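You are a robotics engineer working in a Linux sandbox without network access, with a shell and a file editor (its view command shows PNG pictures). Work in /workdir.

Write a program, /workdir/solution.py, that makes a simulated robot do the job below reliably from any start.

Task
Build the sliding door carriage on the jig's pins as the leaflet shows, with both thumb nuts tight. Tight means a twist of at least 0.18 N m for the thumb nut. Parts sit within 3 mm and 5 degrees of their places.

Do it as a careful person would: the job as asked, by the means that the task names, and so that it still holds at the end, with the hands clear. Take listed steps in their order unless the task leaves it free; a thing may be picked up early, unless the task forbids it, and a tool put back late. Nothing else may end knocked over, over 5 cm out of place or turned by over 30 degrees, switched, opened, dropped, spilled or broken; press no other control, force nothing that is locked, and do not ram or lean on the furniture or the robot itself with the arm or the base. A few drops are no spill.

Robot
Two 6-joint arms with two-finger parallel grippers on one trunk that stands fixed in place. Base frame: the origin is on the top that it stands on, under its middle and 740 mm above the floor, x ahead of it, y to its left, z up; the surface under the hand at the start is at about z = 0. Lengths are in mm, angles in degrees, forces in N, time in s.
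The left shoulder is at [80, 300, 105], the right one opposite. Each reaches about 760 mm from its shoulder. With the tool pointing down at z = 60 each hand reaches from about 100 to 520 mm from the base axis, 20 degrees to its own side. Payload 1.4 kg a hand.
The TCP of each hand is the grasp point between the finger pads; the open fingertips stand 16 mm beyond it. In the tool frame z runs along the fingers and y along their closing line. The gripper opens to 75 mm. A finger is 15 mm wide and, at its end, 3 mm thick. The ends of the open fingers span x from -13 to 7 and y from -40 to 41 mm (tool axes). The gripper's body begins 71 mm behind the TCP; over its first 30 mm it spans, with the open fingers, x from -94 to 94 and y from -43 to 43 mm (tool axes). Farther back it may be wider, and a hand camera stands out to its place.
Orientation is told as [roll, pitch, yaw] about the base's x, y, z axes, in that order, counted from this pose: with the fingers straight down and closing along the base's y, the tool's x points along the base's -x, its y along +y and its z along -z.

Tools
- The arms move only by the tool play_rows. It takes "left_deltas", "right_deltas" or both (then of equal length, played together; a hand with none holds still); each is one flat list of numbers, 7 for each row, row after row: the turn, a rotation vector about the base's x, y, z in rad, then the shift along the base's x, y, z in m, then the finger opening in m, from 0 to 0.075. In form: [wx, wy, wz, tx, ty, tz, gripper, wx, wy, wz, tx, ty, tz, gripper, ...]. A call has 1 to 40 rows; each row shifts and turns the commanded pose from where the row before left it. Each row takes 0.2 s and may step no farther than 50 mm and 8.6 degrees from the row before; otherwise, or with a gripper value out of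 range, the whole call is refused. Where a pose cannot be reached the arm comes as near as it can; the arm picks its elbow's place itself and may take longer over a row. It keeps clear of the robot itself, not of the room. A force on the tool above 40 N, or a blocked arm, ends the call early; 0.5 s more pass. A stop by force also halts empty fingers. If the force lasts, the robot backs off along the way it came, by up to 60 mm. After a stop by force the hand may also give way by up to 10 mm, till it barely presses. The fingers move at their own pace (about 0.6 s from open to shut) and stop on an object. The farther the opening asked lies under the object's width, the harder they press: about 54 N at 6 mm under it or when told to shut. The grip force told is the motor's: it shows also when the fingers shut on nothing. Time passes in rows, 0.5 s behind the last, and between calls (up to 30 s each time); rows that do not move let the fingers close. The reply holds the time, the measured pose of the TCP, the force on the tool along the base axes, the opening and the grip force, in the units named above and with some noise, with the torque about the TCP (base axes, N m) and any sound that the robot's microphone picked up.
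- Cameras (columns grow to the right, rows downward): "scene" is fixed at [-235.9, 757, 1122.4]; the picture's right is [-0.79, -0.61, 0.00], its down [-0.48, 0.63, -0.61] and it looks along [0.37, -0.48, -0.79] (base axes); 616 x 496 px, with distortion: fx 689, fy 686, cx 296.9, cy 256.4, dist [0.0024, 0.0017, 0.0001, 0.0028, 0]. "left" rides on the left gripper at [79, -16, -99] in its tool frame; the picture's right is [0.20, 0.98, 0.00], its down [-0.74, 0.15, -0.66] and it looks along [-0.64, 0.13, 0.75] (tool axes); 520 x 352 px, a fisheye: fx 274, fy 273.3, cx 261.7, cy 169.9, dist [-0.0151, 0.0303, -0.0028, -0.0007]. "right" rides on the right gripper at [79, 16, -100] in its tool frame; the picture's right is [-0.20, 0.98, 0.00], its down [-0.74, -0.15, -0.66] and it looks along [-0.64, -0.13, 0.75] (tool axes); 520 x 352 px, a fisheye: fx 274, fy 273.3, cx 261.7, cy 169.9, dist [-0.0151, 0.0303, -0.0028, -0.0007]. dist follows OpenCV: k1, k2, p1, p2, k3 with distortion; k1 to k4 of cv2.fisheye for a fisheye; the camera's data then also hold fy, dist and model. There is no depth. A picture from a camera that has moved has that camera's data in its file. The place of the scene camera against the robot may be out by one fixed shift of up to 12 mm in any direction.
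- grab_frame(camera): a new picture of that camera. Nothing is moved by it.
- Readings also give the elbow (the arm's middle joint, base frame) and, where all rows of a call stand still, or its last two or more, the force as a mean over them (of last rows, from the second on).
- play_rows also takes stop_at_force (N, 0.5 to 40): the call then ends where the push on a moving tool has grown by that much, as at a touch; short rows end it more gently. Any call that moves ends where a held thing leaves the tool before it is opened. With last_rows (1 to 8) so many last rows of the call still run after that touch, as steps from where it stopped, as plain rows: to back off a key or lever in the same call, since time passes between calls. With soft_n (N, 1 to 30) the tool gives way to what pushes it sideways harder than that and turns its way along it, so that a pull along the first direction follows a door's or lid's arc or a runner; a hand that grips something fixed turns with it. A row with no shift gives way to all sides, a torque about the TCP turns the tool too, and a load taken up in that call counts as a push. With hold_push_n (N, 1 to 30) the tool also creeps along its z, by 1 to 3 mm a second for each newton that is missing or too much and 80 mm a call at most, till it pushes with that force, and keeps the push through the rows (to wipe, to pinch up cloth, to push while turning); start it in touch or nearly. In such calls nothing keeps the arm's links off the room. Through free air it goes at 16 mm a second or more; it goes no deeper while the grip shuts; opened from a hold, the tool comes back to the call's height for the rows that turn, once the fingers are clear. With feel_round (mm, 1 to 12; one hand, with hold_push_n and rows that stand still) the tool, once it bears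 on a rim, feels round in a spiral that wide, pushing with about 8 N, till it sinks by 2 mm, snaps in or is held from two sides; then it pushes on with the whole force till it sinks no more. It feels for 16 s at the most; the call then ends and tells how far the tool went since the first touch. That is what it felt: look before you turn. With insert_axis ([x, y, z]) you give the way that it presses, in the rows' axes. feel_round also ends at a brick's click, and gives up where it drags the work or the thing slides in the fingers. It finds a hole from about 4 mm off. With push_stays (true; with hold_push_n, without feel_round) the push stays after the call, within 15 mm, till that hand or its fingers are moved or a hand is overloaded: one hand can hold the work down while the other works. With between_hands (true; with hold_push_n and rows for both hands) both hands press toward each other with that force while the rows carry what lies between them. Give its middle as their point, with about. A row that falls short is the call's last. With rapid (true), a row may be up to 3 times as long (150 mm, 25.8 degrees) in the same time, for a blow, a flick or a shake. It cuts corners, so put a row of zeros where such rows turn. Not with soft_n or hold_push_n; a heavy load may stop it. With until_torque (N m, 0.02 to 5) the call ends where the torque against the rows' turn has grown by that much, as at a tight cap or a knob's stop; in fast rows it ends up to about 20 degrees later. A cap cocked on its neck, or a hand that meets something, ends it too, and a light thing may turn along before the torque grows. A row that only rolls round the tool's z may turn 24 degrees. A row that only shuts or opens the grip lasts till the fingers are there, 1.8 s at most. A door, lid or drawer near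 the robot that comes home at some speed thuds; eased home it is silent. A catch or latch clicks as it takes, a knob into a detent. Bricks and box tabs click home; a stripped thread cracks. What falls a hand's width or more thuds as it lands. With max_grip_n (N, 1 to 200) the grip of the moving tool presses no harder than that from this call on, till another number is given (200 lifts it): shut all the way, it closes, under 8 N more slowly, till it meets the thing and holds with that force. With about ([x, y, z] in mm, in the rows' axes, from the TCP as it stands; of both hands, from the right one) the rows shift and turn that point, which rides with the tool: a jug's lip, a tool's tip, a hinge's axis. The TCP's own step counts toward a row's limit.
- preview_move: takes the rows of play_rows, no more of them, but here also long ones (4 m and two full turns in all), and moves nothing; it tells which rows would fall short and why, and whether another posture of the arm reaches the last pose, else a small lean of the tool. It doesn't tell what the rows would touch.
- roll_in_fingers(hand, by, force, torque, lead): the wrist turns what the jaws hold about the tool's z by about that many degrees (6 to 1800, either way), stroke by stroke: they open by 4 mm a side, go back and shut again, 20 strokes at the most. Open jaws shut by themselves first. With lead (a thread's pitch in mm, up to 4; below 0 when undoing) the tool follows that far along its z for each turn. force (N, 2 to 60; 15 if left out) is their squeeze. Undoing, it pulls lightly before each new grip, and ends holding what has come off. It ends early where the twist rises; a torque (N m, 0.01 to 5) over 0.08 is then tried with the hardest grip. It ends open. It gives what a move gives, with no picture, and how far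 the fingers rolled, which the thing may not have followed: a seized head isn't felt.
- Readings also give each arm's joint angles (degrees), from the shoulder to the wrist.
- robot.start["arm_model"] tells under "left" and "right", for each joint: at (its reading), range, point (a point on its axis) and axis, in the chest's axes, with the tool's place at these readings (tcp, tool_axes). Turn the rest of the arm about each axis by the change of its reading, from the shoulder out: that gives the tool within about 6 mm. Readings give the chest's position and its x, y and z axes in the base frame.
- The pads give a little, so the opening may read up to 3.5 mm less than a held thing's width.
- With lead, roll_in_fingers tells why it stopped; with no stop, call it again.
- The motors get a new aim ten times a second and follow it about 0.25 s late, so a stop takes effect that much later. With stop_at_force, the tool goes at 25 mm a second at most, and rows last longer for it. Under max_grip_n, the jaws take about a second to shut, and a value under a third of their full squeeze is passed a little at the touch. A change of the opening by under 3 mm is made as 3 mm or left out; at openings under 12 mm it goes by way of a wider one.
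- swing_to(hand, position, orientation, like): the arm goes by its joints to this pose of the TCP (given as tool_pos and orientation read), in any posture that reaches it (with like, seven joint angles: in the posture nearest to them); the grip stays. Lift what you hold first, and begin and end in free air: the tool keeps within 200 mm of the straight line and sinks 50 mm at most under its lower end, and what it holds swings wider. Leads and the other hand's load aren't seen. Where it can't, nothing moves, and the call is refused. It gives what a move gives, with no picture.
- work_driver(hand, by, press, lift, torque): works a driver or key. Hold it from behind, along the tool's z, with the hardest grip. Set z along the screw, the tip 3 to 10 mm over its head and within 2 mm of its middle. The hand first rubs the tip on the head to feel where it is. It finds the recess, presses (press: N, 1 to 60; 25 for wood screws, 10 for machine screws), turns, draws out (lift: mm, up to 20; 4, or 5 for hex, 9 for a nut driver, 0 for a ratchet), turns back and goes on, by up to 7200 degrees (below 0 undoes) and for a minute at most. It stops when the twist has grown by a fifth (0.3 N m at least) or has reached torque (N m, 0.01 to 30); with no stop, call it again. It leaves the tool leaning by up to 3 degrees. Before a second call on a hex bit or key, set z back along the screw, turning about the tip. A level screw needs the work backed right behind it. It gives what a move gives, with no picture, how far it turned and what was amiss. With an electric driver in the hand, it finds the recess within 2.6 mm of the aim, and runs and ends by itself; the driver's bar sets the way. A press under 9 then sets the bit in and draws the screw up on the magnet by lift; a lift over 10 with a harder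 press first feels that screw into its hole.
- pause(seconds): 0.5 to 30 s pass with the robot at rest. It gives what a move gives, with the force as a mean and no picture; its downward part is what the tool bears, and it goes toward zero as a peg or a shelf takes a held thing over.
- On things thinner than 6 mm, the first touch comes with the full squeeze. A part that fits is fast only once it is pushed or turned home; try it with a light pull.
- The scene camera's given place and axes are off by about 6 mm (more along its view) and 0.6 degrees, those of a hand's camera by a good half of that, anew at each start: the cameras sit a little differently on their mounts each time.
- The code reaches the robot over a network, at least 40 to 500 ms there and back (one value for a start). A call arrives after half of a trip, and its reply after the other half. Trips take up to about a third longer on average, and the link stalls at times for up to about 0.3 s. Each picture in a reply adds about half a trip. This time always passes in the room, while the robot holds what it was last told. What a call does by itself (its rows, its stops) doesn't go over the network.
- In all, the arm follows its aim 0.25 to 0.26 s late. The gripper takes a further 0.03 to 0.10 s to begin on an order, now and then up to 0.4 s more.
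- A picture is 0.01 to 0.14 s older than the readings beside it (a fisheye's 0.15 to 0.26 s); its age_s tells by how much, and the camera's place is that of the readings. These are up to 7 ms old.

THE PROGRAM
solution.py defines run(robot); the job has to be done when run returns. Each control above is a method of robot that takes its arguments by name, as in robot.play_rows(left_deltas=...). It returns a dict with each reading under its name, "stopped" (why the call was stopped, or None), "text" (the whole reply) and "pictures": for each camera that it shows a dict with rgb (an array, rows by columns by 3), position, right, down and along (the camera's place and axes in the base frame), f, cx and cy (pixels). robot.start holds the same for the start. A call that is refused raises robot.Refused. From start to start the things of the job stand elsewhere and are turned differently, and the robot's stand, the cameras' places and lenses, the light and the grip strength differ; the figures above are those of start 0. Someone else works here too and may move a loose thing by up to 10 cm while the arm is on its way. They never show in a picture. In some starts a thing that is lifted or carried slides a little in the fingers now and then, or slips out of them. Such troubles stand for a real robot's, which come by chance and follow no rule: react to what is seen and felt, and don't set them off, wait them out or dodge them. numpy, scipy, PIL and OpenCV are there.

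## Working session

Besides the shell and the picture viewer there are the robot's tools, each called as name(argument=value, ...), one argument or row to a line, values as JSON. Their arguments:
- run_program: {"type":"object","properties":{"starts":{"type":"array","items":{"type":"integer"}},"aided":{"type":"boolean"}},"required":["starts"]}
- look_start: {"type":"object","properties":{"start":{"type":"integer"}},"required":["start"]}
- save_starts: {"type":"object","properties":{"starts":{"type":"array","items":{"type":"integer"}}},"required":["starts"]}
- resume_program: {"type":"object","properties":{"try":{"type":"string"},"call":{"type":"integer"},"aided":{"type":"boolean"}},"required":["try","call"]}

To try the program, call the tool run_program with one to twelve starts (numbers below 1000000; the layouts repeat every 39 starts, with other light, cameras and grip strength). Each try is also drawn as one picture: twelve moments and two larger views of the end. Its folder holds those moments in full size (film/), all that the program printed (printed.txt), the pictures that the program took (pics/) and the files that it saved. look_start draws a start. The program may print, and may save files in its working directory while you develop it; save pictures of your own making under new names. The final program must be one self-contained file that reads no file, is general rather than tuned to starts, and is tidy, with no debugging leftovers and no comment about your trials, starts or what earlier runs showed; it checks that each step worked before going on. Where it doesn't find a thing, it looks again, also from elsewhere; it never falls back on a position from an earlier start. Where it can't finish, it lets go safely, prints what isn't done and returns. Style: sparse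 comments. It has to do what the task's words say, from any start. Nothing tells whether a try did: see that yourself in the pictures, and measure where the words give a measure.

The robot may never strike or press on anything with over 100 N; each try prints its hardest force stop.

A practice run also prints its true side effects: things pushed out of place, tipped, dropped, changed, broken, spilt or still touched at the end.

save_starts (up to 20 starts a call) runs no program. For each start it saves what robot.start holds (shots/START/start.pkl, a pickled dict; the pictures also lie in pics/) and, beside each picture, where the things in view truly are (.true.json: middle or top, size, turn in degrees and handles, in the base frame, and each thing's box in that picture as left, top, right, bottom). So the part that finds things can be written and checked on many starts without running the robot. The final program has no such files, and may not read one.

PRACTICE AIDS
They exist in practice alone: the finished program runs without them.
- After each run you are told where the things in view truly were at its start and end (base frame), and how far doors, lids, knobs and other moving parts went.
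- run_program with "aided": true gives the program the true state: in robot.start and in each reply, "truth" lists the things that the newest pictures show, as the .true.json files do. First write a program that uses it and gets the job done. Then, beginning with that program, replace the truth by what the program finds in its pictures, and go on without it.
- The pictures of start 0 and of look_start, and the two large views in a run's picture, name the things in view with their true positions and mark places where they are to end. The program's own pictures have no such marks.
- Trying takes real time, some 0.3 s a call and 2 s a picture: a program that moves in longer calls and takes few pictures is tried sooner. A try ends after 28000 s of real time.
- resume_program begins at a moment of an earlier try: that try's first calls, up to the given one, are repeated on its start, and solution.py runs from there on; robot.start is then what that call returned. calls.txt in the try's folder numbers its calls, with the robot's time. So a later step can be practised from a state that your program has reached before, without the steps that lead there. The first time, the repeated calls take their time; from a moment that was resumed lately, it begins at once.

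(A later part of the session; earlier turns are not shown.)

View /workdir/runs/031_start506/film.png

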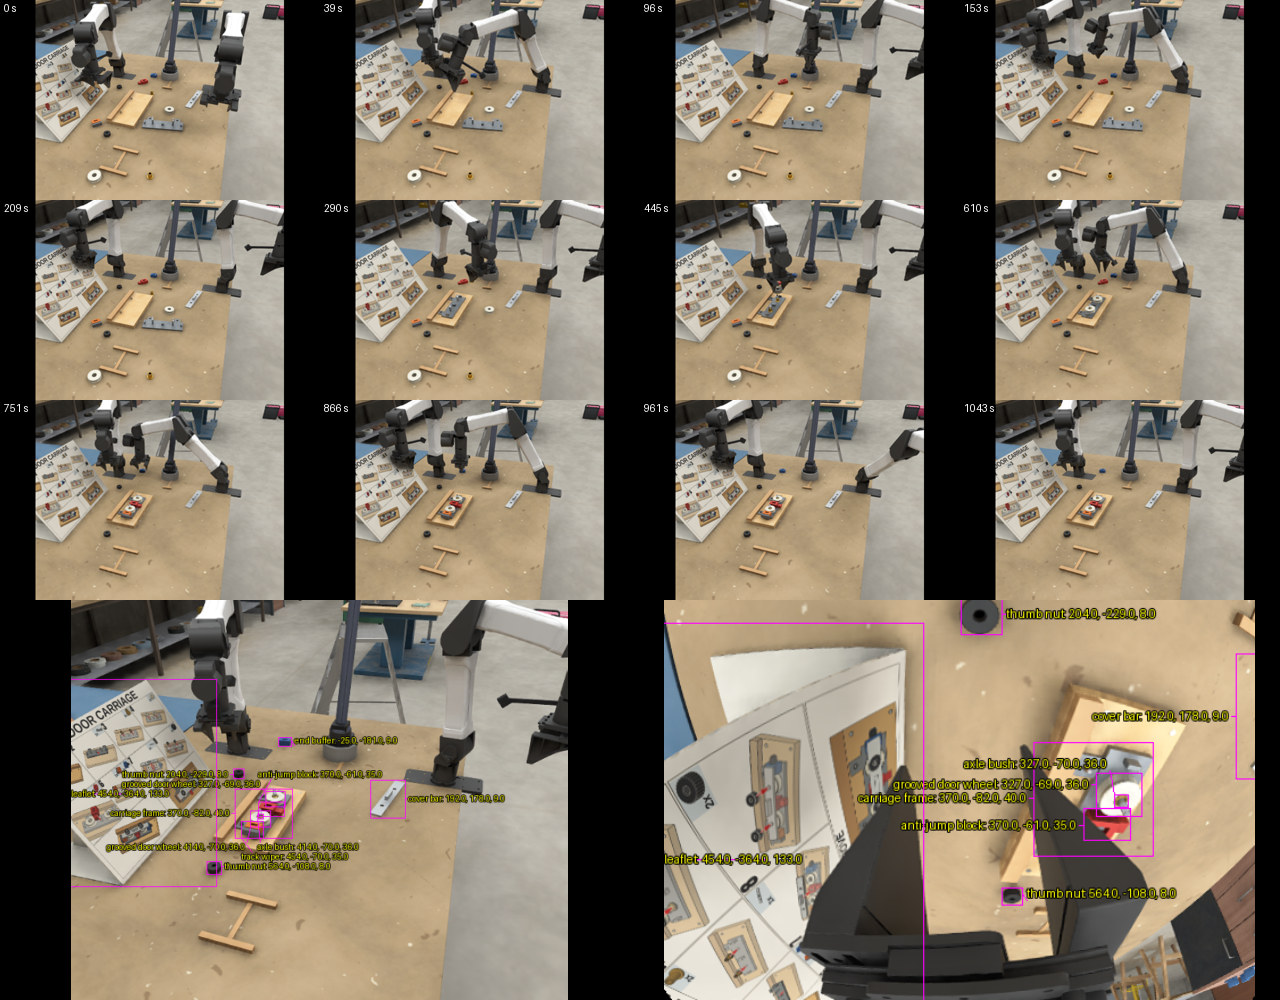

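```bash
cd /workdir && wc -l src/*.py && cat src/g_arm.py
```

```text
  140 src/a_geom.py
  159 src/b_shapes.py
   70 src/c_chain.py
  184 src/d_picture.py
  211 src/e_belief.py
   53 src/f_hand.py
  196 src/g_arm.py
  395 src/h_world.py
  152 src/i_motion.py
  195 src/j_plan.py
  326 src/k_job.py
 2081 total
# ---------------------------------------------------------------- arms

PLAY = spread(0.12, 0.15, 0.5, 0.5)


def beads(a, b, radius, count):
    return np.c_[np.linspace(a, b, count), np.full(count, radius)]


POLE = np.vstack([beads((0, 0, 10), (0, 0, 70), 50, 3), beads((-4, 0, 90), (-169, 0, 545), 30, 18),
                  beads((-140, 0, 620), (-130, 0, 680), 90, 2)])
HAND = np.vstack([beads((-55, -12, -92), (-55, 12, -92), 40, 2), beads((-10, -22, -88), (-10, 22, -88), 25, 3),
                  beads((10, 0, -110), (62, 0, -112), 14, 4), [(82, 0, -104, 27), (-44, 0, -135, 42)]])


def balls(P, radii=0.0):
    return np.concatenate([P, np.broadcast_to(np.reshape(radii, (-1, 1)), P.shape[:-1] + (1,))], -1)


def finger_balls(T, opening):
    return balls(apply(T, np.concatenate(fingers(FINGER, opening), -2)))


def lowest(B):
    return (B[..., 2] - B[..., 3]).min(-1)


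class Arm:
    """One arm: where it truly is, and how to move it there."""

    def __init__(self, robot, belief, name):
        start = robot.start
        self.robot, self.name, self.side = robot, name, 1 if name == "left" else -1
        self.chain = chain = Chain(start["arm_model"][name], np.array(start["chest position"]))
        self.joints = Joints(belief, Link(belief, None, shift(*chain.base), spread(0.3, 0.3, 13, 10)), chain)
        self.flange = Link(belief, self.joints, np.eye(4), spread(0.3, 0.3, 1.5, 1.5))
        self.tool = Link(belief, self.flange, np.eye(4), PLAY)
        p = chain.points
        self.bulk = [(0, beads(chain.base + 25 * EZ, p[1], (42, 50, 54), 3)), (1, beads(p[1], p[2], 45, 7)),
                     (2, beads(p[2], p[2] + 40 * EZ, 62, 2)), (2, beads(p[2] + 40 * EZ, p[3], 45, 7)),
                     (3, beads(p[3], chain.wrist, 55, 3)), (4, beads(chain.wrist, p[5], 45, 2))]
        self.held, self.held_width, self.opening, self.reading = None, 0.0, 75.0, np.eye(4)
        self.read(start)
        self.aim = self.reading
        self.lens = Picture(start["pictures"][name])
        mount = calibrate_mount(self.lens, inv(self.reading) @ self.lens.T, self.width)
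        hide_fingers(self.lens, mount, 0)
        self.camera = Link(belief, self.tool, mount, np.zeros(6))
        _, J, S = belief.relate(None, self.tool)
        belief.update(J, S, np.zeros(6), np.diag([0, 0, 0, 1, 1, 1]) / 6 ** 2)

    def read(self, reply):
        R = Rotation.from_euler("xyz", reply[self.name + "_orientation"], degrees=True).as_matrix()
        T = pose(R, reply[self.name + "_tool_pos"]) @ DOWN
        moved = twist(inv(self.reading) @ T)
        way = norm(moved[3:]) + 200 * norm(moved[:3])
        keep = np.exp(-max(way - 0.7, 0) / 60) * (0.8 if way > 1.2 else 1)
        self.tool.T = between(np.eye(4), self.tool.T, keep)
        self.tool.belief.fade(self.tool.slot, keep, (1 - keep ** 2) * PLAY)
        self.reading, self.joints.read = T, self.chain.solve(T)
        self.width, self.clock = reply[self.name + "_gripper_width"], reply["time"]
        self.force = np.array(reply[self.name + "_ft_force"])
        self.torque = np.array(reply[self.name + "_torque"])

    def pose(self):
        return self.tool.pose()

    def unlearn(self):
        """Opens what has been learnt of the arm's errors to doubt again."""
        self.joints.loosen(Joints.ERRORS / 4)
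        self.joints.parent.loosen(spread(0.1, 0.1, 4, 4))
        self.flange.loosen(spread(0.1, 0.1, 1, 1))

    def solve(self, T):
        """The joint readings that truly put the tool at T."""
        T = inv(self.joints.ground()) @ T @ inv(self.flange.T @ self.tool.T)
        return self.chain.solve(T) - self.joints.offsets

    def room(self, q):
        return np.minimum(self.chain.room(q), self.chain.room(q + self.joints.offsets) + 2)

    def place(self, q):
        """The tool's true pose at these joint readings."""
        return (self.joints.ground() @ self.chain.tool(q + self.joints.offsets)
                @ self.flange.T @ self.tool.T)

    def spheres(self, q):
        """The arm's bulk as rows of x, y, z and radius."""
        links = self.joints.ground() @ self.chain.links(q + self.joints.offsets)
        parts = [(links[..., i, :, :], b) for i, b in self.bulk] + [(self.place(q), HAND)]
        return np.concatenate([balls(apply(T, b[:, :3]), b[:, 3]) for T, b in parts], -2)

    def hand(self, q, opening=None):
        """The same for the hand alone, with its fingers and what they hold."""
        T, opening = self.place(q), self.opening if opening is None else opening
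        parts = [balls(apply(T, HAND[:, :3]), HAND[:, 3]), finger_balls(T, opening)[..., ::3, :]]
        if self.held:
            parts.append(balls(apply(T @ self.held.T, thin(self.held.shape.skin, 150))))
        return np.concatenate(parts, -2)

    def posture(self, swing, out, up, tilt=0.0, yaw=0.0):
        """Joint readings for a tool that far out and up, leaning outward by tilt."""
        return self.solve(shift(*self.chain.base) @ turn(EZ, swing) @ shift(out, 0, up)
                          @ turn(EY, -rad(tilt)) @ turn(EZ, rad(yaw)) @ DOWN)

    def bearing(self, p):
        d = p[..., :2] - self.chain.base[:2]
        return np.arctan2(d[..., 1], d[..., 0]), norm(d, axis=-1)

    def strain(self, T, rise):
        """How awkward the tool poses are, with a straight way up from them; inf out of reach."""
        q = self.solve(T)
        room = np.minimum(self.room(q), self.room(self.solve(shift(z=rise) @ T)))
        return np.where(room > 1.5, ramp(room, 9, 1.5) + 0.07 * q[..., 5] ** 2, np.inf)

    def rows(self, poses):
        path = np.concatenate([[self.aim], poses])
        steps = difference(path[:-1], path[1:]) / (1, 1, 1, 1000, 1000, 1000)
        return np.c_[steps, np.full(len(steps), self.opening / 1000)]

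    def allows(self, path):
        """Whether the robot would follow these postures."""
        rows = self.rows(self.chain.tool(thin(path[::-1], 20)[::-1]))
        return "short" not in self.robot.preview_move(**{self.name + "_deltas": rows.ravel().tolist()})["text"]

    def play(self, poses, **options):
        """Sends the aim through poses; gives why it was stopped, if it was."""
        rows = self.rows(poses)
        for first in range(0, len(rows), 40):
            deltas = {self.name + "_deltas": rows[first:first + 40].ravel().tolist()}
            reply = self.robot.play_rows(**deltas, **options)
            self.read(reply)
            if reply["stopped"] or "out of reach" in reply["text"]:
                self.aim = self.reading
                return reply["stopped"] or "out of reach"
        self.aim = poses[-1]

    def move(self, poses):
        if reason := self.play(poses):
            raise Trouble(f"the {self.name} arm was stopped: {reason}")

    def glide(self, postures, pace=1.0):
        """Follows postures from the present one, starting and ending gently."""
        q = densify(np.vstack([self.chain.solve(self.aim), postures]), 0.03)
        T = self.chain.tool(q)
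        steps = difference(T[:-1], T[1:])
        way = np.r_[0, np.cumsum(np.max([norm(steps[:, :3], axis=1) / 0.14, norm(steps[:, 3:], axis=1) / 45,
                                         np.abs(np.diff(q[:, 2])) / 0.14], 0))]
        t = np.linspace(0, 1, int(1.5 * way[-1] / pace) + 4)[1:]
        at = np.r_[t * t * (3 - 2 * t), 1] * way[-1]
        self.move(self.chain.tool(np.transpose([np.interp(at, way, joint) for joint in q.T])))
        self.aim = between(self.aim, self.reading, 0.4)

    def toward(self, T, stride=8.0):
        """Aims that move the tool by as much as it is away from T; a slight turn is left out."""
        way = difference(self.reading, self.chain.tool(self.solve(T)))
        way[:3] *= norm(way[:3]) > rad(0.9)
        count = int(max(norm(way[:3]) / 0.05, norm(way[3:]) / stride)) + 1
        steps = np.outer(np.arange(1, count + 1) / count, way)
        return pose(rot(steps[:, :3]) @ self.aim[:3, :3], self.aim[:3, 3] + steps[:, 3:])

    def descend(self, T, tolerance):
        """Closes in on T from above, in ever shorter steps; gives False if something bears the hand up."""
        for _ in range(12):
            miss = difference(self.pose(), T)
            height, aside = -miss[5], norm(miss[3:5])
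            if height < 0.7 and aside < tolerance and norm(miss[:3]) < rad(1.5):
                break
            if self.reading[2, 3] - self.aim[2, 3] > (10 if self.force[2] > 6 else 20):
                return height < 2
            rest = 0 if height < 4 else min(height, max(0.25 * height, 2 * aside))
            self.move(self.toward(shift(z=min(height, 0) + rest) @ T))
        return True

    def wiggle(self, radius):
        angles = span(0, 2 * np.pi, 0.8)
        self.move([*shift(radius * np.cos(angles), radius * np.sin(angles)) @ self.aim, self.aim])

    def grip(self, opening):
        self.opening = opening
        self.move([self.aim] * 2)

    def snapshot(self):
        """A picture from the hand once it is still; the arm can sway on without its readings showing it."""
        data = self.robot.grab_frame(camera=self.name)["pictures"][self.name]
        for seconds in (0.5, 1, 1.3, 1.7, 2, 2.4):
            self.read(self.robot.pause(seconds=seconds))
            last, data = data, self.robot.grab_frame(camera=self.name)["pictures"][self.name]
            if drift(last, data) < 2:
                break
        return data

    def holds(self):
        return self.held is not None and self.width > self.held_width - 3.5
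```

```bash
cd /workdir && cat src/i_motion.py src/j_plan.py
```

```text
# ---------------------------------------------------------------- getting about

CRUISE = 80.0
TUCKED = [(200, 145, 0, 0), (170, 145, 0, 90), (170, 145, 0, -90), (280, 260, 45, 0)]
VANTAGES = [(170, 145, 0, 0), (340, 160, 15, 0), (450, 150, 30, 0), (430, 100, 8, 0), (560, 105, 35, 0)] + [
    (out, up, tilt, side * yaw) for side in BOTH
    for out, up, tilt, yaw in ((190, 145, 0, 70), (330, 125, 0, 95), (420, 100, 3, 95), (500, 110, 22, 80))]


def apart(A, B):
    """For each set of balls in A, the least gap to the balls B."""
    gaps = cdist(A[..., :3].reshape(-1, 3), B[:, :3]) - B[:, 3]
    return (gaps.min(1).reshape(A.shape[:-1]) - A[..., 3]).min(-1)


class Motion(World):
    def __init__(self, robot):
        super().__init__(robot)
        self.parked = set()

    def other(self, arm):
        return self.arms[arm is self.arms[0]]

    def self_gap(self, arm, q, whole=True, opening=None):
        """The least gap to the pole, the roots of both arms and, if asked, the whole other arm."""
        spheres, hand, other = arm.spheres(q), arm.hand(q, opening), self.other(arm)
        theirs = np.vstack([other.spheres(other.joints.read), other.hand(other.joints.read)])
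        moving = np.concatenate([spheres[:, 3:-len(HAND)], hand], 1)
        gaps = np.minimum([apart(h, s[:10]) for h, s in zip(hand, spheres)],
                          apart(moving, np.vstack([POLE, theirs[:3]])) - 10)
        return np.minimum(gaps, apart(moving, theirs[3:]) - 25) if whole else gaps

    def ladder(self, arm, T, top=CRUISE, opening=None):
        """Postures from T straight up to a height, leaning outward where the reach needs it."""
        axis = unit(np.cross(T[:3, 3] - arm.chain.base, EZ))
        rungs, tilts = [arm.solve(T)], rad(span(0, 45, 3))
        while (missing := top - lowest(arm.hand(rungs[-1], opening))) > 0.5 and len(rungs) < 12:
            T = shift(z=min(missing, 15)) @ T
            q = arm.solve(pose(rot(np.outer(tilts, axis)) @ T[:3, :3], T[:3, 3]))
            first = (arm.room(q) > 1.5).argmax()
            rungs.append(q[first])
            tilts = tilts[first:]
        return np.array(rungs)

    def is_clear(self, arm, postures):
        """Whether the way through these postures is no tighter than is safe, or than its ends."""
        path = densify(postures, 0.04)
        hand = arm.hand(path)
        own = self.self_gap(arm, path)
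        things = self.gap(np.concatenate([arm.spheres(path)[:, 3:], hand], 1), [arm.held])
        for gaps, safe in ((things, 18), (own, 12), (lowest(hand), CRUISE - 12), (arm.room(path), 1)):
            ends = np.minimum(gaps[0] + np.arange(len(path)) / 2, gaps[-1] + np.arange(len(path))[::-1] / 2)
            if (gaps < np.minimum(safe, ends - 3)).any():
                return False
        return things[-1] > 3 and own[-1] > 0 and (own.min() > 55 or arm.allows(path))

    def route(self, arm, down):
        """A clear way from where the arm is to the top of a ladder and down it, or None."""
        near = norm(difference(arm.pose(), arm.place(down[-1]))[3:5]) < 40
        if near and self.is_clear(arm, np.array([arm.joints.read, down[-1]])):
            return down[-1:]
        up = self.ladder(arm, arm.pose())
        swings = [arm.bearing(arm.place(q)[:3, 3])[0] for q in (up[-1], down[0])]
        detours = [[]]
        for tuck in TUCKED:
            a, b = (arm.posture(swing, *tuck) for swing in swings)
            detours += [[a], [b], [a, b]]
        for via in detours:
            if self.is_clear(arm, np.array([up[-1], *via, down[0]])):
                return np.vstack([up[1:], *via, down])

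    def travel(self, arm, T, opening=None):
        """Takes the tool to T by way of the cruising height; the fingers open only once it is there."""
        self.park(self.other(arm))
        self.parked.discard(arm)
        opening = arm.opening if opening is None else opening
        arm.opening = min(arm.opening, opening)
        way = self.route(arm, self.ladder(arm, T)[::-1])
        if way is None:
            raise Trouble(f"no clear way for the {arm.name} arm")
        arm.glide(way, 0.7 if arm.held else 1.0)
        if opening > arm.opening:
            arm.grip(opening)

    def rise(self, arm, top=CRUISE):
        rungs = self.ladder(arm, arm.pose(), top)[1:]
        if len(rungs):
            arm.glide(rungs, 0.4)

    def park(self, arm):
        """Draws an arm in and swings it out of the other's way."""
        if arm not in self.parked:
            ways = (self.route(arm, arm.posture(arm.side * rad(swing), *tuck)[None])
                    for swing in (70, 40, 10, -20) for tuck in TUCKED[:2])
            way = next((w for w in ways if w is not None), None)
            if way is not None:
                arm.glide(way)
            self.parked.add(arm)

    def survey(self):
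        """Finds the leaflet and the jig, learns the arms' errors from the jig and looks for the parts."""
        self.look(data=self.robot.start["pictures"]["scene"])
        for arm in self.arms:
            arm.opening = 0.0
            arm.glide([arm.posture(arm.bearing(arm.pose()[:3, 3])[0], *TUCKED[0])])
        for arm in [None, *self.arms]:
            if not self.every("leaflet"):
                self.look(arm)
        for arm in self.arms:
            self.park(arm)
        self.look()
        if not self.search(["jig"], 20):
            raise Trouble("the jig is not to be seen")
        for arm in sorted(self.arms, key=lambda a: a in self.parked):
            self.calibrate(arm)
        self.search(PARTS, 14)

    def calibrate(self, arm):
        for back, up, tilt, yaw in ((70, 140, 12, 0), (20, 115, 15, 50), (20, 115, 15, -50)):
            swing, out = arm.bearing(self.every("jig")[0].pose()[:3, 3])
            q = arm.posture(swing, min(out, 500) - back, up, tilt + 10 * ramp(out, 420, 480), yaw)
            with suppress(Trouble):
                self.travel(arm, arm.place(q))
                self.look(arm)

    def search(self, kinds, most):
        """Looks where the table has been seen least, until all of these kinds are found."""
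        if not any(map(self.missing, kinds)):
            return True
        self.look()
        views = [(arm, arm.posture(swing, *vantage)) for arm in self.arms
                 for swing in rad(span(-140, 140, 20)) for vantage in VANTAGES]
        views = [(arm, q) for arm, q in views if arm.room(q) > 2]
        sharp = np.array([self.coverage(arm.lens, arm.place(q) @ arm.camera.T) for arm, q in views])
        while most and any(map(self.missing, kinds)):
            effort = [1 + np.abs(q - arm.joints.read).max() / 4 + 0.5 * (arm in self.parked) for arm, q in views]
            gain = sharp @ self.unseen / effort
            if gain.max() == 0:
                break
            arm, q = views[best := gain.argmax()]
            with suppress(Trouble):
                if self.gap(arm.spheres(q)) > 25 and self.self_gap(arm, q[None], False) > 10:
                    self.travel(arm, arm.place(q), 0.0)
                    self.look(arm)
                    self.unseen *= 1 - 0.3 * sharp[best]
                    most -= 1
                    if most % 5 == 0:
                        self.look()
            sharp[best] = 0
        return not any(map(self.missing, kinds))


# ---------------------------------------------------------------- choosing grasps

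# Closing direction (0 is along y), middle, width, fingertip height and dislike, in the part's frame.
GRIPS = {
    "frame": [(0, 0, 0, 52, 2.5, 0), (0, 0, 0, 15.6, 10, 1), (90, 0, 0, 9, 10, 3)],
    "bush": [(0, 0, 0, 14, 6.5, 0)],
    "wheel": [(0, 0, 0, 44, 2, 0)],
    "block": [(90, 0, 0, 26, 7, 0), (0, 0, -9, 54, 3, 0.3)],
    "wiper": [(0, 0.5, 0, 34, 7, 0), (0, 4, 0, 34, 8, 0.2), (90, -6.5, 0, 31, 6, 0.5), (0, -17, 0, 40, 4, 3)],
    "buffer": [(0, 1.5, 0, 34, 6, 0), (90, 8.5, 0, 35, 4, 0.5)],
    "bar": [(0, 0, 0, 7.6, 7, 0), (90, 0, 0, 36, 7, 0.5)],
    "nut": [(0, 0, 0, 28, 3, 0)],
}
TILTS = rad([-33, -24, -12, 0, 8, 16, 23, 29, 35, 40, 45])
FINGER_GAPS = np.array([[8.0], [5], [3], [2]])
# How high above its seat a part first meets its peg, and where it is free of all around it.
HEIGHTS = {"frame": (14, 24), "bush": (36, 43), "wheel": (16, 40), "block": (12, 25), "wiper": (12, 25),
           "buffer": (12, 25), "bar": (17, 25), "nut": (6, 14)}

THREAD_START, THREAD_END, PITCH = 38.0, 31.0, 1.25
NOTCH = 0.12


def upright(kind, T):
    """The cosine of a part's tilt; some parts are the same either way up."""
    return abs(T[2, 2]) if kind in TWO_FACED else T[2, 2]


def symmetries(kind):
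    return turn(EZ, span(0, 2 * np.pi, 0.27 if kind in ROUND else np.pi if kind == "bar" else 7)[1:])


def grasps(kind):
    """Tool poses in the part's frame, with their widths and costs."""
    flips = [0] if kind in ROUND + ("bar",) else [0, 180]
    rows = [(flat(x, y, rad(angle + flip), tip + 6 * abs(np.sin(tilt))) @ turn(EY, -tilt) @ DOWN @ shift(1, 0, -16),
             width, dislike + (tilt / 0.5) ** 2 * (8 if kind == "nut" else 1 + (tilt < 0)))
            for angle, x, y, width, tip, dislike in GRIPS[kind] for flip in flips for tilt in TILTS]
    G, widths, costs = (np.array(column) for column in zip(*rows))
    rubs = SHAPES[kind].distance(finger_balls(shift(z=-1) @ G, widths + 2)[..., :3]).min(1) < 0
    return G, widths, costs + 3 * rubs


def round_grasps(kind):
    """Tool poses all round the middle of a part, with their widths."""
    shape, rows = SHAPES[kind], []
    for angle, x, y, width, tip, _ in GRIPS[kind]:
        for flip, tilt, depth in grid([0, 180], span(-180, 170, 10), [4, 1]):
            G = flat(x, y, rad(angle + flip), (tip + shape.height) / 2) @ turn(EY, rad(tilt))
            G = G @ DOWN @ shift(1, 0, depth - 16)
            if shape.distance(finger_balls(G, width)[:, :3]).min() > -1:
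                rows += [(S @ G, width) for S in symmetries(kind)]
    return [np.array(column) for column in zip(*rows)]


def mistrust(arm, thing, G):
    """A cost for grasps that are like those that have failed."""
    return sum(1.5 * ramp(norm(twist(inv(failed) @ G) * [30, 30, 30, 1, 1, 1], axis=-1), 30, 0)
               for a, failed in thing.failures if a is arm)


Choice = namedtuple("Choice", "cost arm thing grasp width opening seat")
Seat = namedtuple("Seat", "parent T")


def where(seat):
    return seat.parent.pose() @ seat.T if seat.parent else seat.T


class Planner(Motion):
    def rate(self, arm, T, widths, rise, skip=()):
        """The cost of having the tool at each pose around a part, and the best opening there."""
        cost, opening = arm.strain(T, rise), np.zeros(T.shape[:-2])
        ok = np.isfinite(cost)
        if ok.any():
            T, q = T[ok], arm.solve(T[ok])
            trials = np.minimum(np.broadcast_to(widths, ok.shape)[ok] + 2 * FINGER_GAPS, 75)
            gaps = np.minimum([self.gap(finger_balls(shift(z=3) @ T, o), skip) for o in trials], FINGER_GAPS)
            opening[ok] = trials[gaps.argmax(0), np.arange(len(T))]
            spheres = arm.spheres(q)[:, 3:]
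            bulk = np.min([self.gap(spheres, skip), lowest(spheres), self.self_gap(arm, q, False, opening[ok])], 0)
            tips = finger_balls(T, opening[ok])
            free = (self.gap(tips, skip) > 0.7) & (lowest(tips) > 0) & (gaps.max(0) > 1) & (bulk > 3)
            cost[ok] += np.where(free, 2 * ramp(gaps.max(0), 5, 1) ** 2 + 1.5 * ramp(bulk, 20, 3) ** 2
                                 + 6 * T[:, 2, 1] ** 2, np.inf)
        return cost, opening

    def screened(self, arm, T, thing):
        """From which tool poses the jig hides a thing from the hand's camera."""
        jig = self.every("jig")[0]
        eyes = (inv(jig.pose()) @ T @ arm.camera.T)[..., :3, 3]
        P = np.broadcast_to(apply(inv(jig.pose()) @ thing.pose(), thing.shape.centre), eyes.shape)
        return jig.shape.hides(P.reshape(-1, 3), eyes.reshape(-1, 3)).reshape(T.shape[:-2])

    def choices(self, kind, seats):
        """Ways to take a loose part to one of the seats, or to a better place on the table; best first."""
        (G, widths, costs), turns = grasps(kind), symmetries(kind)
        things = self.loose(kind)
        turned, picks, choices = turns[:, None] @ G, [], []
        for arm in self.arms:
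            for thing in things:
                cost, opening = self.rate(arm, thing.pose() @ turned, widths, 12)
                cost += 0.15 * norm(arm.solve(thing.pose() @ turned) - arm.joints.read, axis=-1) ** 0.5
                cost += 0.6 * self.screened(arm, thing.pose() @ turned, thing) + 1.5 * (not thing.sure)
                picks.append((arm, thing, cost + costs + mistrust(arm, thing, turned), opening))
        placing = {arm: np.array([self.rate(arm, where(seat) @ turned, widths, HEIGHTS[kind][1], things)[0].min(0)
                                  for seat in seats]) for arm in self.arms}

        def offer(targets, costs_there):
            for arm, thing, cost, opening in picks:
                there = costs_there[arm]
                for g in np.flatnonzero(np.isfinite(cost.min(0) + there.min(0))):
                    s, k = cost[:, g].argmin(), there[:, g].argmin()
                    choices.append(Choice(cost[s, g] + there[k, g], arm, thing, turned[s, g],
                                          widths[g], opening[s, g], targets[k]))

        offer(seats, placing)
        if things and min([c.cost for c in choices], default=np.inf) > 2:
            spots, cramp = self.spots(kind, things if len(things) == 1 else [])
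            reach = {arm: arm.strain(spots[:, None, None] @ turned, 30).min(1) for arm in self.arms}
            onward = np.min([(reach[arm] + costs + placing[arm].min(0)).min(1) for arm in self.arms], 0)
            extra = 1 + cramp + np.minimum(onward, 12)
            offer([Seat(None, T) for T in spots], {arm: reach[arm] + extra[:, None] for arm in self.arms})
        choices += [c for thing in things if thing.pose()[2, 2] < 0.75 for c in self.rightings(thing)]
        choices = choices or [c for thing in things for c in self.drags(thing)]
        return sorted(choices, key=lambda c: c.cost - 10 * (c.thing.fallen and c.thing.sure))

    def rightings(self, thing):
        """Ways to take a part that has tipped over, and to set it down so that it falls back toward its foot."""
        G, widths = round_grasps(thing.kind)
        level = np.abs((thing.pose() @ G)[:, 2, 1]) < 0.3
        G, widths = G[level], widths[level]
        spots = self.spots(thing.kind, most=12)[0][:, :2, 3]
        yaws, tilts = turn(EZ, span(0, 2 * np.pi, 0.5)[1:]), turn(EY, -rad([-32, -22, 0, 22, 32, 40]))
        P = (shift(*spots.T, 20)[:, None] @ yaws).reshape(-1, 1, 4, 4) @ tilts @ DOWN
        for arm in self.arms:
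            cost, opening = self.rate(arm, thing.pose() @ G, widths, 12)
            cost += mistrust(arm, thing, G)
            there = self.rate(arm, P, 30, 15)[0] if np.isfinite(cost).any() else np.zeros(P.shape[:2])
            for g, k in grid(np.flatnonzero(np.isfinite(cost)), np.flatnonzero(np.isfinite(there.min(0)))):
                T = P[there[:, k].argmin(), k] @ inv(G[g])
                left, now = np.arccos(np.clip([upright(thing.kind, T), upright(thing.kind, thing.pose())], -1, 1))
                if left < now + 0.2:
                    seat = Seat(None, shift(z=-apply(T, thing.shape.skin)[:, 2].min()) @ T)
                    yield Choice(cost[g] + there[:, k].min() + 2 + 12 * max(left - (now - rad(80)).clip(0.2), 0) ** 2,
                                 arm, thing, G[g], widths[g], opening[g], seat)

    def drags(self, thing):
        """Ways to draw a part under one fingertip toward where it can be gripped; they have no width."""
        skin, middle = apply(thing.pose(), thing.shape.skin), apply(thing.pose(), thing.shape.centre)
        top = skin[norm((skin - middle)[:, :2], axis=1) < 23]
        top = top[top[:, 2] > top[:, 2].max() - 1].mean(0)
        ways = pose(t=turn(EZ, span(0, 2 * np.pi, 0.2)[1:])[:, None, :3, 0] * span(0, 72, 9)[:, None])
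        gaps = self.gap(balls(apply(ways, thin(skin, 200))), [thing])
        out = np.min([arm.bearing(middle + ways[:, -1, :3, 3])[1] for arm in self.arms], 0)
        cramp = np.maximum(np.abs(out - 340), 120) / 20 + 2 * ramp(gaps[:, -1], 25, 0) + ramp(gaps.min(1), 10, 0)
        cramp[gaps.min(1) < min(gaps[0, 0] - 1, 3)] = np.inf
        for arm in self.arms:
            spot = shift(*top) @ turn(EZ, arm.bearing(top)[0])
            for beyond, tilt, roll in grid([10, 0, -13], rad(span(-25, 75, 6.5)), rad([-90, 90])):
                T = spot @ shift(beyond) @ turn(EY, -tilt) @ turn(EZ, roll) @ DOWN
                T = T @ shift(1, np.copysign(40, T[2, 1]), -16)
                cost = cramp + self.rate(arm, ways[:, ::4] @ T, 75, 10, [thing])[0].max(1)
                if np.isfinite(cost.min()):
                    G = inv(thing.pose()) @ T
                    yield Choice(cost.min() - beyond / 8 + mistrust(arm, thing, G), arm, thing, G, 0, 75.0,
                                 Seat(None, ways[cost.argmin(), -1] @ thing.pose()))

    def strokes(self, nut):
        """The arm and the tool poses, clockwise in the nut's frame, of the longest stroke that turns it."""
        G, widths, costs = grasps("nut")
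        T = turn(EZ, -span(0, 4 * np.pi, NOTCH))[:, None] @ shift(z=5) @ G
        options = []
        for arm in self.arms:
            free = np.all([np.isfinite(self.rate(arm, shift(z=z) @ nut.pose() @ T, widths, 15, [nut])[0])
                           for z in (0, THREAD_END - nut.T[2, 3])], 0)
            for g, column in enumerate(free.T):
                ends = np.flatnonzero(np.diff(np.r_[False, column, False])).reshape(-1, 2)
                merit = (1.2 - 0.2 * (arm in self.parked)) / (1 + 0.3 * costs[g])
                options += [((b - a) * merit, arm, T[a + 1:b - 1, g]) for a, b in ends if b - a > 6]
        if not options:
            raise Trouble("no arm can turn it")
        return max(options, key=lambda o: o[0])[1:]

    def spots(self, kind, skip=(), most=None):
        """Free places on the table where a part can be set down to be gripped anew, and how cramped they are."""
        yaws = [0.0] if kind in ROUND else span(0, np.pi * (1 if kind == "bar" else 2), 0.53)[1:]
        T = flat(*grid(span(150, 490, 28), span(-480, 480, 28), yaws).T)
        out = np.min([arm.bearing(T[:, :3, 3])[1] for arm in self.arms], 0)
        T = T[(out > 215) & (out < 460)]
        B = balls(apply(T, thin(SHAPES[kind].skin, 40)), 8)
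        gaps = np.minimum(self.gap(B, skip), apart(B, POLE) - 60)
        order = np.argsort((np.abs(T[:, 1, 3]) + 150) * rng.random(len(T)) / ramp(gaps, 8, 30).clip(1e-4) ** 2)
        order = order[:most or (70 if kind in ROUND else 300)]
        return T[order], 3 * ramp(gaps[order], 30, 8) ** 2 + 100 * (gaps[order] < 8)
```

```bash
cd /workdir && cat src/k_job.py
```

```text
# ---------------------------------------------------------------- the job

# The leaflet's steps: the frame's place on the jig, then the other parts' places on the frame.
STEPS = {
    "frame": [(0, -11.2, 18)],
    "bush": [(s * STUD, 0, 8) for s in BOTH],
    "wheel": [(s * STUD, 0, 10.5) for s in BOTH],
    "block": [(0, 0, 8)],
    "wiper": [(-TAB, 0, 8)],
    "buffer": [(TAB, 0, 8)],
    "bar": [(0, 0, 27)],
    "nut": [(s * STUD, 0, THREAD_START) for s in BOTH],
}
TIGHT = 0.33
PATIENCE = 4000


class Job(Planner):
    def __init__(self, robot):
        super().__init__(robot)
        self.faults = Trouble, robot.Refused, ValueError
        self.undone = [f"fitting the {kind}" for kind in STEPS] + ["tightening the nuts"]

    def build(self):
        self.persist(self.survey)
        for kind in STEPS:
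            self.step(kind)
            self.undone.pop(0)
        for side in (1, -1, 1):
            self.persist(self.tighten, side)
        self.undone.pop(0)

    def withdraw(self):
        for arm in self.arms:
            with suppress(*self.faults):
                self.park(arm)

    def persist(self, action, *arguments):
        """Tries an action until it goes through, with the hands freed after each mishap."""
        for _ in range(8):
            if max(arm.clock for arm in self.arms) > PATIENCE:
                break
            try:
                return action(*arguments)
            except self.faults as trouble:
                print(f"Mishap while {self.undone[0]}: {trouble}")
            for arm in self.arms:
                with suppress(*self.faults):
                    self.free(arm)
        raise Trouble("too many mishaps")

    def open_seats(self, kind):
        parent = self.every("jig" if kind == "frame" else "frame")[0]
        return [Seat(parent, shift(*p)) for p in STEPS[kind]
                if not any(t.parent is parent and norm(t.T[:3, 3] - p) < 20 for t in self.every(kind))]

    def step(self, kind):
        for _ in range(12):
            if not self.open_seats(kind):
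                return
            self.persist(self.fit, kind)
        raise Trouble(f"the {kind} does not get to its place")

    def fit(self, kind):
        if seats := self.open_seats(kind):
            choice = self.take(kind, seats)
            if choice.arm.held:
                self.put(choice.arm, choice.seat)

    # ------------------------------------------------------------ picking up

    def take(self, kind, seats):
        """Picks up a part for one of the seats or else draws it nearer, after two looks from close by."""
        last = None
        self.search([kind], 12)
        for _ in range(8):
            for thing in self.loose(kind):
                if len(thing.failures) > 1 + 3 * thing.sure:
                    self.dismiss(thing)
            if not self.loose(kind) and not self.search([kind], 20):
                self.decoys.clear()
            choice = next(iter(self.choices(kind, seats)), None)
            if not choice:
                for thing in self.loose(kind):
                    self.dismiss(thing)
                raise Trouble("it is not found within reach")
            arm, thing = choice.arm, choice.thing
            before = thing.pose()
            T = before @ choice.grasp
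            close = last == (arm, thing) and norm(difference(arm.pose(), T)[3:5]) < 25
            top = apply(before, thing.shape.skin)[:, 2].max()
            above = self.ladder(arm, T, top + 8 if close else max(top + 20, 55), choice.opening)[-1]
            try:
                self.travel(arm, arm.place(above), choice.opening)
                picture = self.look(arm)
                if thing in self.things and self.seen[thing] is None and not close:
                    thing.failures.append((arm, choice.grasp))
                    continue
                last = (arm, thing) if self.confirm(picture, thing) else None
                if last and close and norm(twist(inv(before) @ thing.pose()) * [0, 0, 30, 1, 1, 1]) < 4:
                    (self.seize if choice.width else self.drag)(choice)
                    return choice
            except Trouble:
                thing.failures.append((arm, choice.grasp))
                raise
        self.forget(thing)
        raise Trouble("it does not come into plain view")

    def confirm(self, picture, thing):
        """Whether the picture agrees that the part lies where and as it is thought to."""
        if thing not in self.things:
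            return False
        if self.seen[thing] is None:
            return True
        kind, T = thing.kind, inv(picture.camera.pose()) @ thing.pose()
        if self.seen[thing]:
            _, best = (self.any_way(picture, kind, thing.pose(), thing) if thing.fallen
                       else self.either_way(picture, kind, T, thing))
            if upright(kind, inv(T) @ best) > 0.9 and ((inv(T) @ best)[0, 0] > 0.5 or kind in ROUND + ("bar",)):
                return True
            if thing.fallen:
                self.forget(thing)
                self.plant_fallen(kind, picture, best)
                return False
        self.forget(thing)
        self.discover(picture)
        return False

    def seize(self, choice):
        arm, thing = choice.arm, choice.thing
        T = thing.pose() @ choice.grasp
        if not arm.descend(T, 0.8):
            thing.loosen(lying(thing.kind, 4))
            raise Trouble("something is under the fingers")
        arm.grip(max(choice.width - 8, 0))
        if not -4 < arm.width - choice.width < 2:
            thing.loosen(lying(thing.kind, 4))
            raise Trouble("the grip missed")
        held = nudge(twist(inv(arm.pose()) @ T) * [0, 1, 0, 1, 0, 1]) @ inv(choice.grasp)
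        thing.reset(arm.tool, held, in_grip(held, 1.3, 0.7, 0.6, 0.6))
        arm.held, arm.held_width = thing, arm.width
        self.rise(arm)
        self.check_load(arm)

    def drag(self, choice):
        arm, thing = choice.arm, choice.thing
        arm.descend(shift(z=3) @ thing.pose() @ choice.grasp, 1.5)
        for way in (-20 * EZ, difference(thing.pose(), choice.seat.T)[3:]):
            arm.move(arm.toward(shift(*way) @ arm.pose(), 4))
        thing.reset(None, choice.seat.T, lying(thing.kind, 8))
        self.rise(arm)
        if not self.confirm(self.look(arm), thing):
            raise Trouble("it has not followed the finger")

    def check_load(self, arm):
        """Looks at the held part and at what lies around it."""
        thing = arm.held
        if not arm.holds():
            raise Trouble("it has slipped out")
        thing.loosen(in_grip(thing.T, 0.4, 0.1, 0.05, 0.15))
        picture = self.look(arm)
        if not self.seen[thing]:
            thing.loosen(in_grip(thing.T, 15, 2, 2, 6))
            if not self.observe(picture, thing):
                raise Trouble("it is not in the hand as it should be")

    # ------------------------------------------------------------ setting down

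    def put(self, arm, seat):
        thing = arm.held
        meet, free = HEIGHTS[thing.kind] if seat.parent else (0, 15)
        turns = symmetries(thing.kind)
        holds = shift(z=3) @ where(seat) @ turns @ inv(thing.T)
        cost, opening = self.rate(arm, holds, arm.width + 1, free - 3, [thing])
        best = cost.argmin()
        if np.isinf(cost[best]):
            raise Trouble("it cannot be set down as it is held")
        seat = Seat(seat.parent, seat.T @ turns[best])

        def target(height):
            return shift(z=height) @ where(seat) @ inv(thing.T)

        self.travel(arm, arm.place(self.ladder(arm, target(free), lowest(arm.hand(arm.solve(target(free)))) + 10)[-1]))
        if seat.parent:
            self.check_load(arm)
            arm.descend(target(meet + 6), 1.0)
            self.check_load(arm)
            self.insert(arm, target, meet)
        height = self.press_home(arm, target)
        arm.grip(opening[best])
        arm.held, thing.failures, thing.fallen = None, [], False
        high = max(height - 2.5, 0)
        thing.reset(seat.parent, seat.T, spread(1 + high, 0 if thing.kind in ROUND else 2.5, 1.0, 0.7 + high)
                    if seat.parent else lying(thing.kind, 2))
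        self.rise(arm, 70)
        if seat.parent:
            self.check_seat(arm, thing, seat.T[2, 3], meet > 10 and not high)
        elif seat.T[2, 2] < 0.99:
            self.lose(thing)

    def insert(self, arm, target, meet):
        """Gets the held part started on its peg."""
        def started():
            return difference(target(0), arm.pose())[5] < meet - 2.5

        for _ in range(4):
            arm.descend(target(meet + 2), 0.35)
            arm.move(arm.toward(target(meet - 5), 3))
            for radius in (1.5, 2.5, 3.5):
                if not started():
                    arm.wiggle(radius)
            if started():
                return
            self.check_load(arm)
            arm.move(shift(z=[4, 8, 12]) @ arm.aim)
            self.check_load(arm)
        raise Trouble("it does not go onto its peg")

    def press_home(self, arm, target):
        """Lowers the held part until it bears on its seat; gives how high it seems to stand there."""
        def height():
            return difference(target(0), arm.pose())[5]

        def stuck():
            return before - height() < 0.25 * step

        radii = [4, 3.5, 3, 2]
        for _ in range(15):
            before = height()
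            step = np.clip(0.7 * before, 3, 12)
            arm.move(arm.toward(shift(z=-step) @ between(arm.pose(), target(before), 0.5), 5))
            while stuck() and height() > 2 and radii:
                arm.wiggle(radii.pop())
            if stuck() or height() < -4:
                break
        reached = height()
        arm.move([shift(z=3) @ arm.aim])
        return reached

    def check_seat(self, arm, thing, height, felt=False):
        """Looks whether a part sits as it should; if not, it counts as loose again."""
        self.look(arm)
        for yaw in (0.7, -1.4):
            T = shift(*arm.pose()[:3, 3]) @ turn(EZ, yaw) @ pose(arm.pose()[:3, :3])
            if not self.seen[thing] and np.isfinite(arm.strain(T, 0)):
                self.travel(arm, T)
                self.look(arm)
        if self.seen[thing] or felt:
            if thing.T[2, 3] < height + 2.5 and lean(thing.T) < rad(4):
                return
        thing.reset(None, thing.pose(), spread(4, 4, 3, 3))
        thing.fallen, self.fallen[thing.kind] = True, thing.pose()[:2, 3]
        raise Trouble("it does not sit in its place")

    def free(self, arm):
        """Empties the hand, setting down what it holds, and lifts it clear."""
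        if arm.holds():
            with suppress(*self.faults):
                self.rise(arm)
                spots, cost = self.spots(arm.held.kind, [arm.held])
                T = spots[:, None] @ symmetries(arm.held.kind) @ inv(arm.held.T)
                cost += arm.strain(T, 30).min(1) + norm(spots[:, :2, 3] - arm.pose()[:2, 3], axis=1) / 300
                self.put(arm, Seat(None, spots[cost.argmin()]))
        if arm.holds():
            with suppress(Trouble):
                ground = shift(z=-lowest(arm.hand(arm.joints.read))) @ arm.pose()
                self.press_home(arm, lambda height: shift(z=height) @ ground)
        if arm.width - arm.opening > 2:
            arm.grip(min(arm.width + 10, 75))
        if arm.held:
            arm.held.reset(None, arm.held.pose(), np.zeros(6))
            self.lose(arm.held)
            arm.held = None
        self.rise(arm)

    # ------------------------------------------------------------ tightening

    def tighten(self, side):
        """Screws a nut down stroke by stroke, until it stands on the bar and resists the twist."""
        self.step("nut")
        nut = max(self.every("nut"), key=lambda t: side * t.T[0, 3])
        arm, stroke = self.strokes(nut)
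        turned = turn(EZ, heading(nut.T))[:3, :3]

        def tool(T, lift):
            return shift(*nut.pose()[:3, 3] + lift * EZ) @ pose(nut.parent.pose()[:3, :3] @ turned) @ T

        def aims(poses):
            return shift(*(arm.aim - arm.reading)[:3, 3] / 2) @ arm.chain.tool(arm.solve(poses))

        self.travel(arm, tool(stroke[0], 22), 37.0)
        self.check_seat(arm, nut, THREAD_START)
        for _ in range(int(70 / NOTCH / len(stroke)) + 2):
            arm.descend(tool(stroke[0], 0), 0.8)
            arm.grip(20.0)
            if not -4 < arm.width - 28 < 2:
                nut.loosen(spread(2, 0, 1, 4))
                raise Trouble("the grip missed the nut")
            notches = 1 if nut.T[2, 3] < THREAD_END + 1.5 else 5
            for part in np.array_split(aims(tool(stroke, -3)), len(stroke) // notches):
                arm.move([*part, part[-1]])
                nut.T[2, 3] = max(nut.T[2, 3] - PITCH * len(part) * NOTCH / (2 * np.pi), THREAD_END)
                if firm := arm.torque[2] > TIGHT:
                    break
            arm.grip(37.0)
            nut.loosen(spread(0.1, 0, 0.1, 1))
            if firm:
                self.rise(arm, 75)
                self.look(arm)
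                if nut.T[2, 3] > THREAD_END + 2.5:
                    raise Trouble("the nut is fast before it is down")
                return
            self.look(arm)
            arm.move(aims(tool(stroke[np.r_[len(stroke) - 1:-1:-1, 0]], 4)))
        raise Trouble("the nut does not get tight")


def run(robot):
    job = Job(robot)
    try:
        job.build()
    except Trouble as trouble:
        print(f"Stopped ({trouble}). Not done: {', '.join(job.undone)}.")
    job.withdraw()
```

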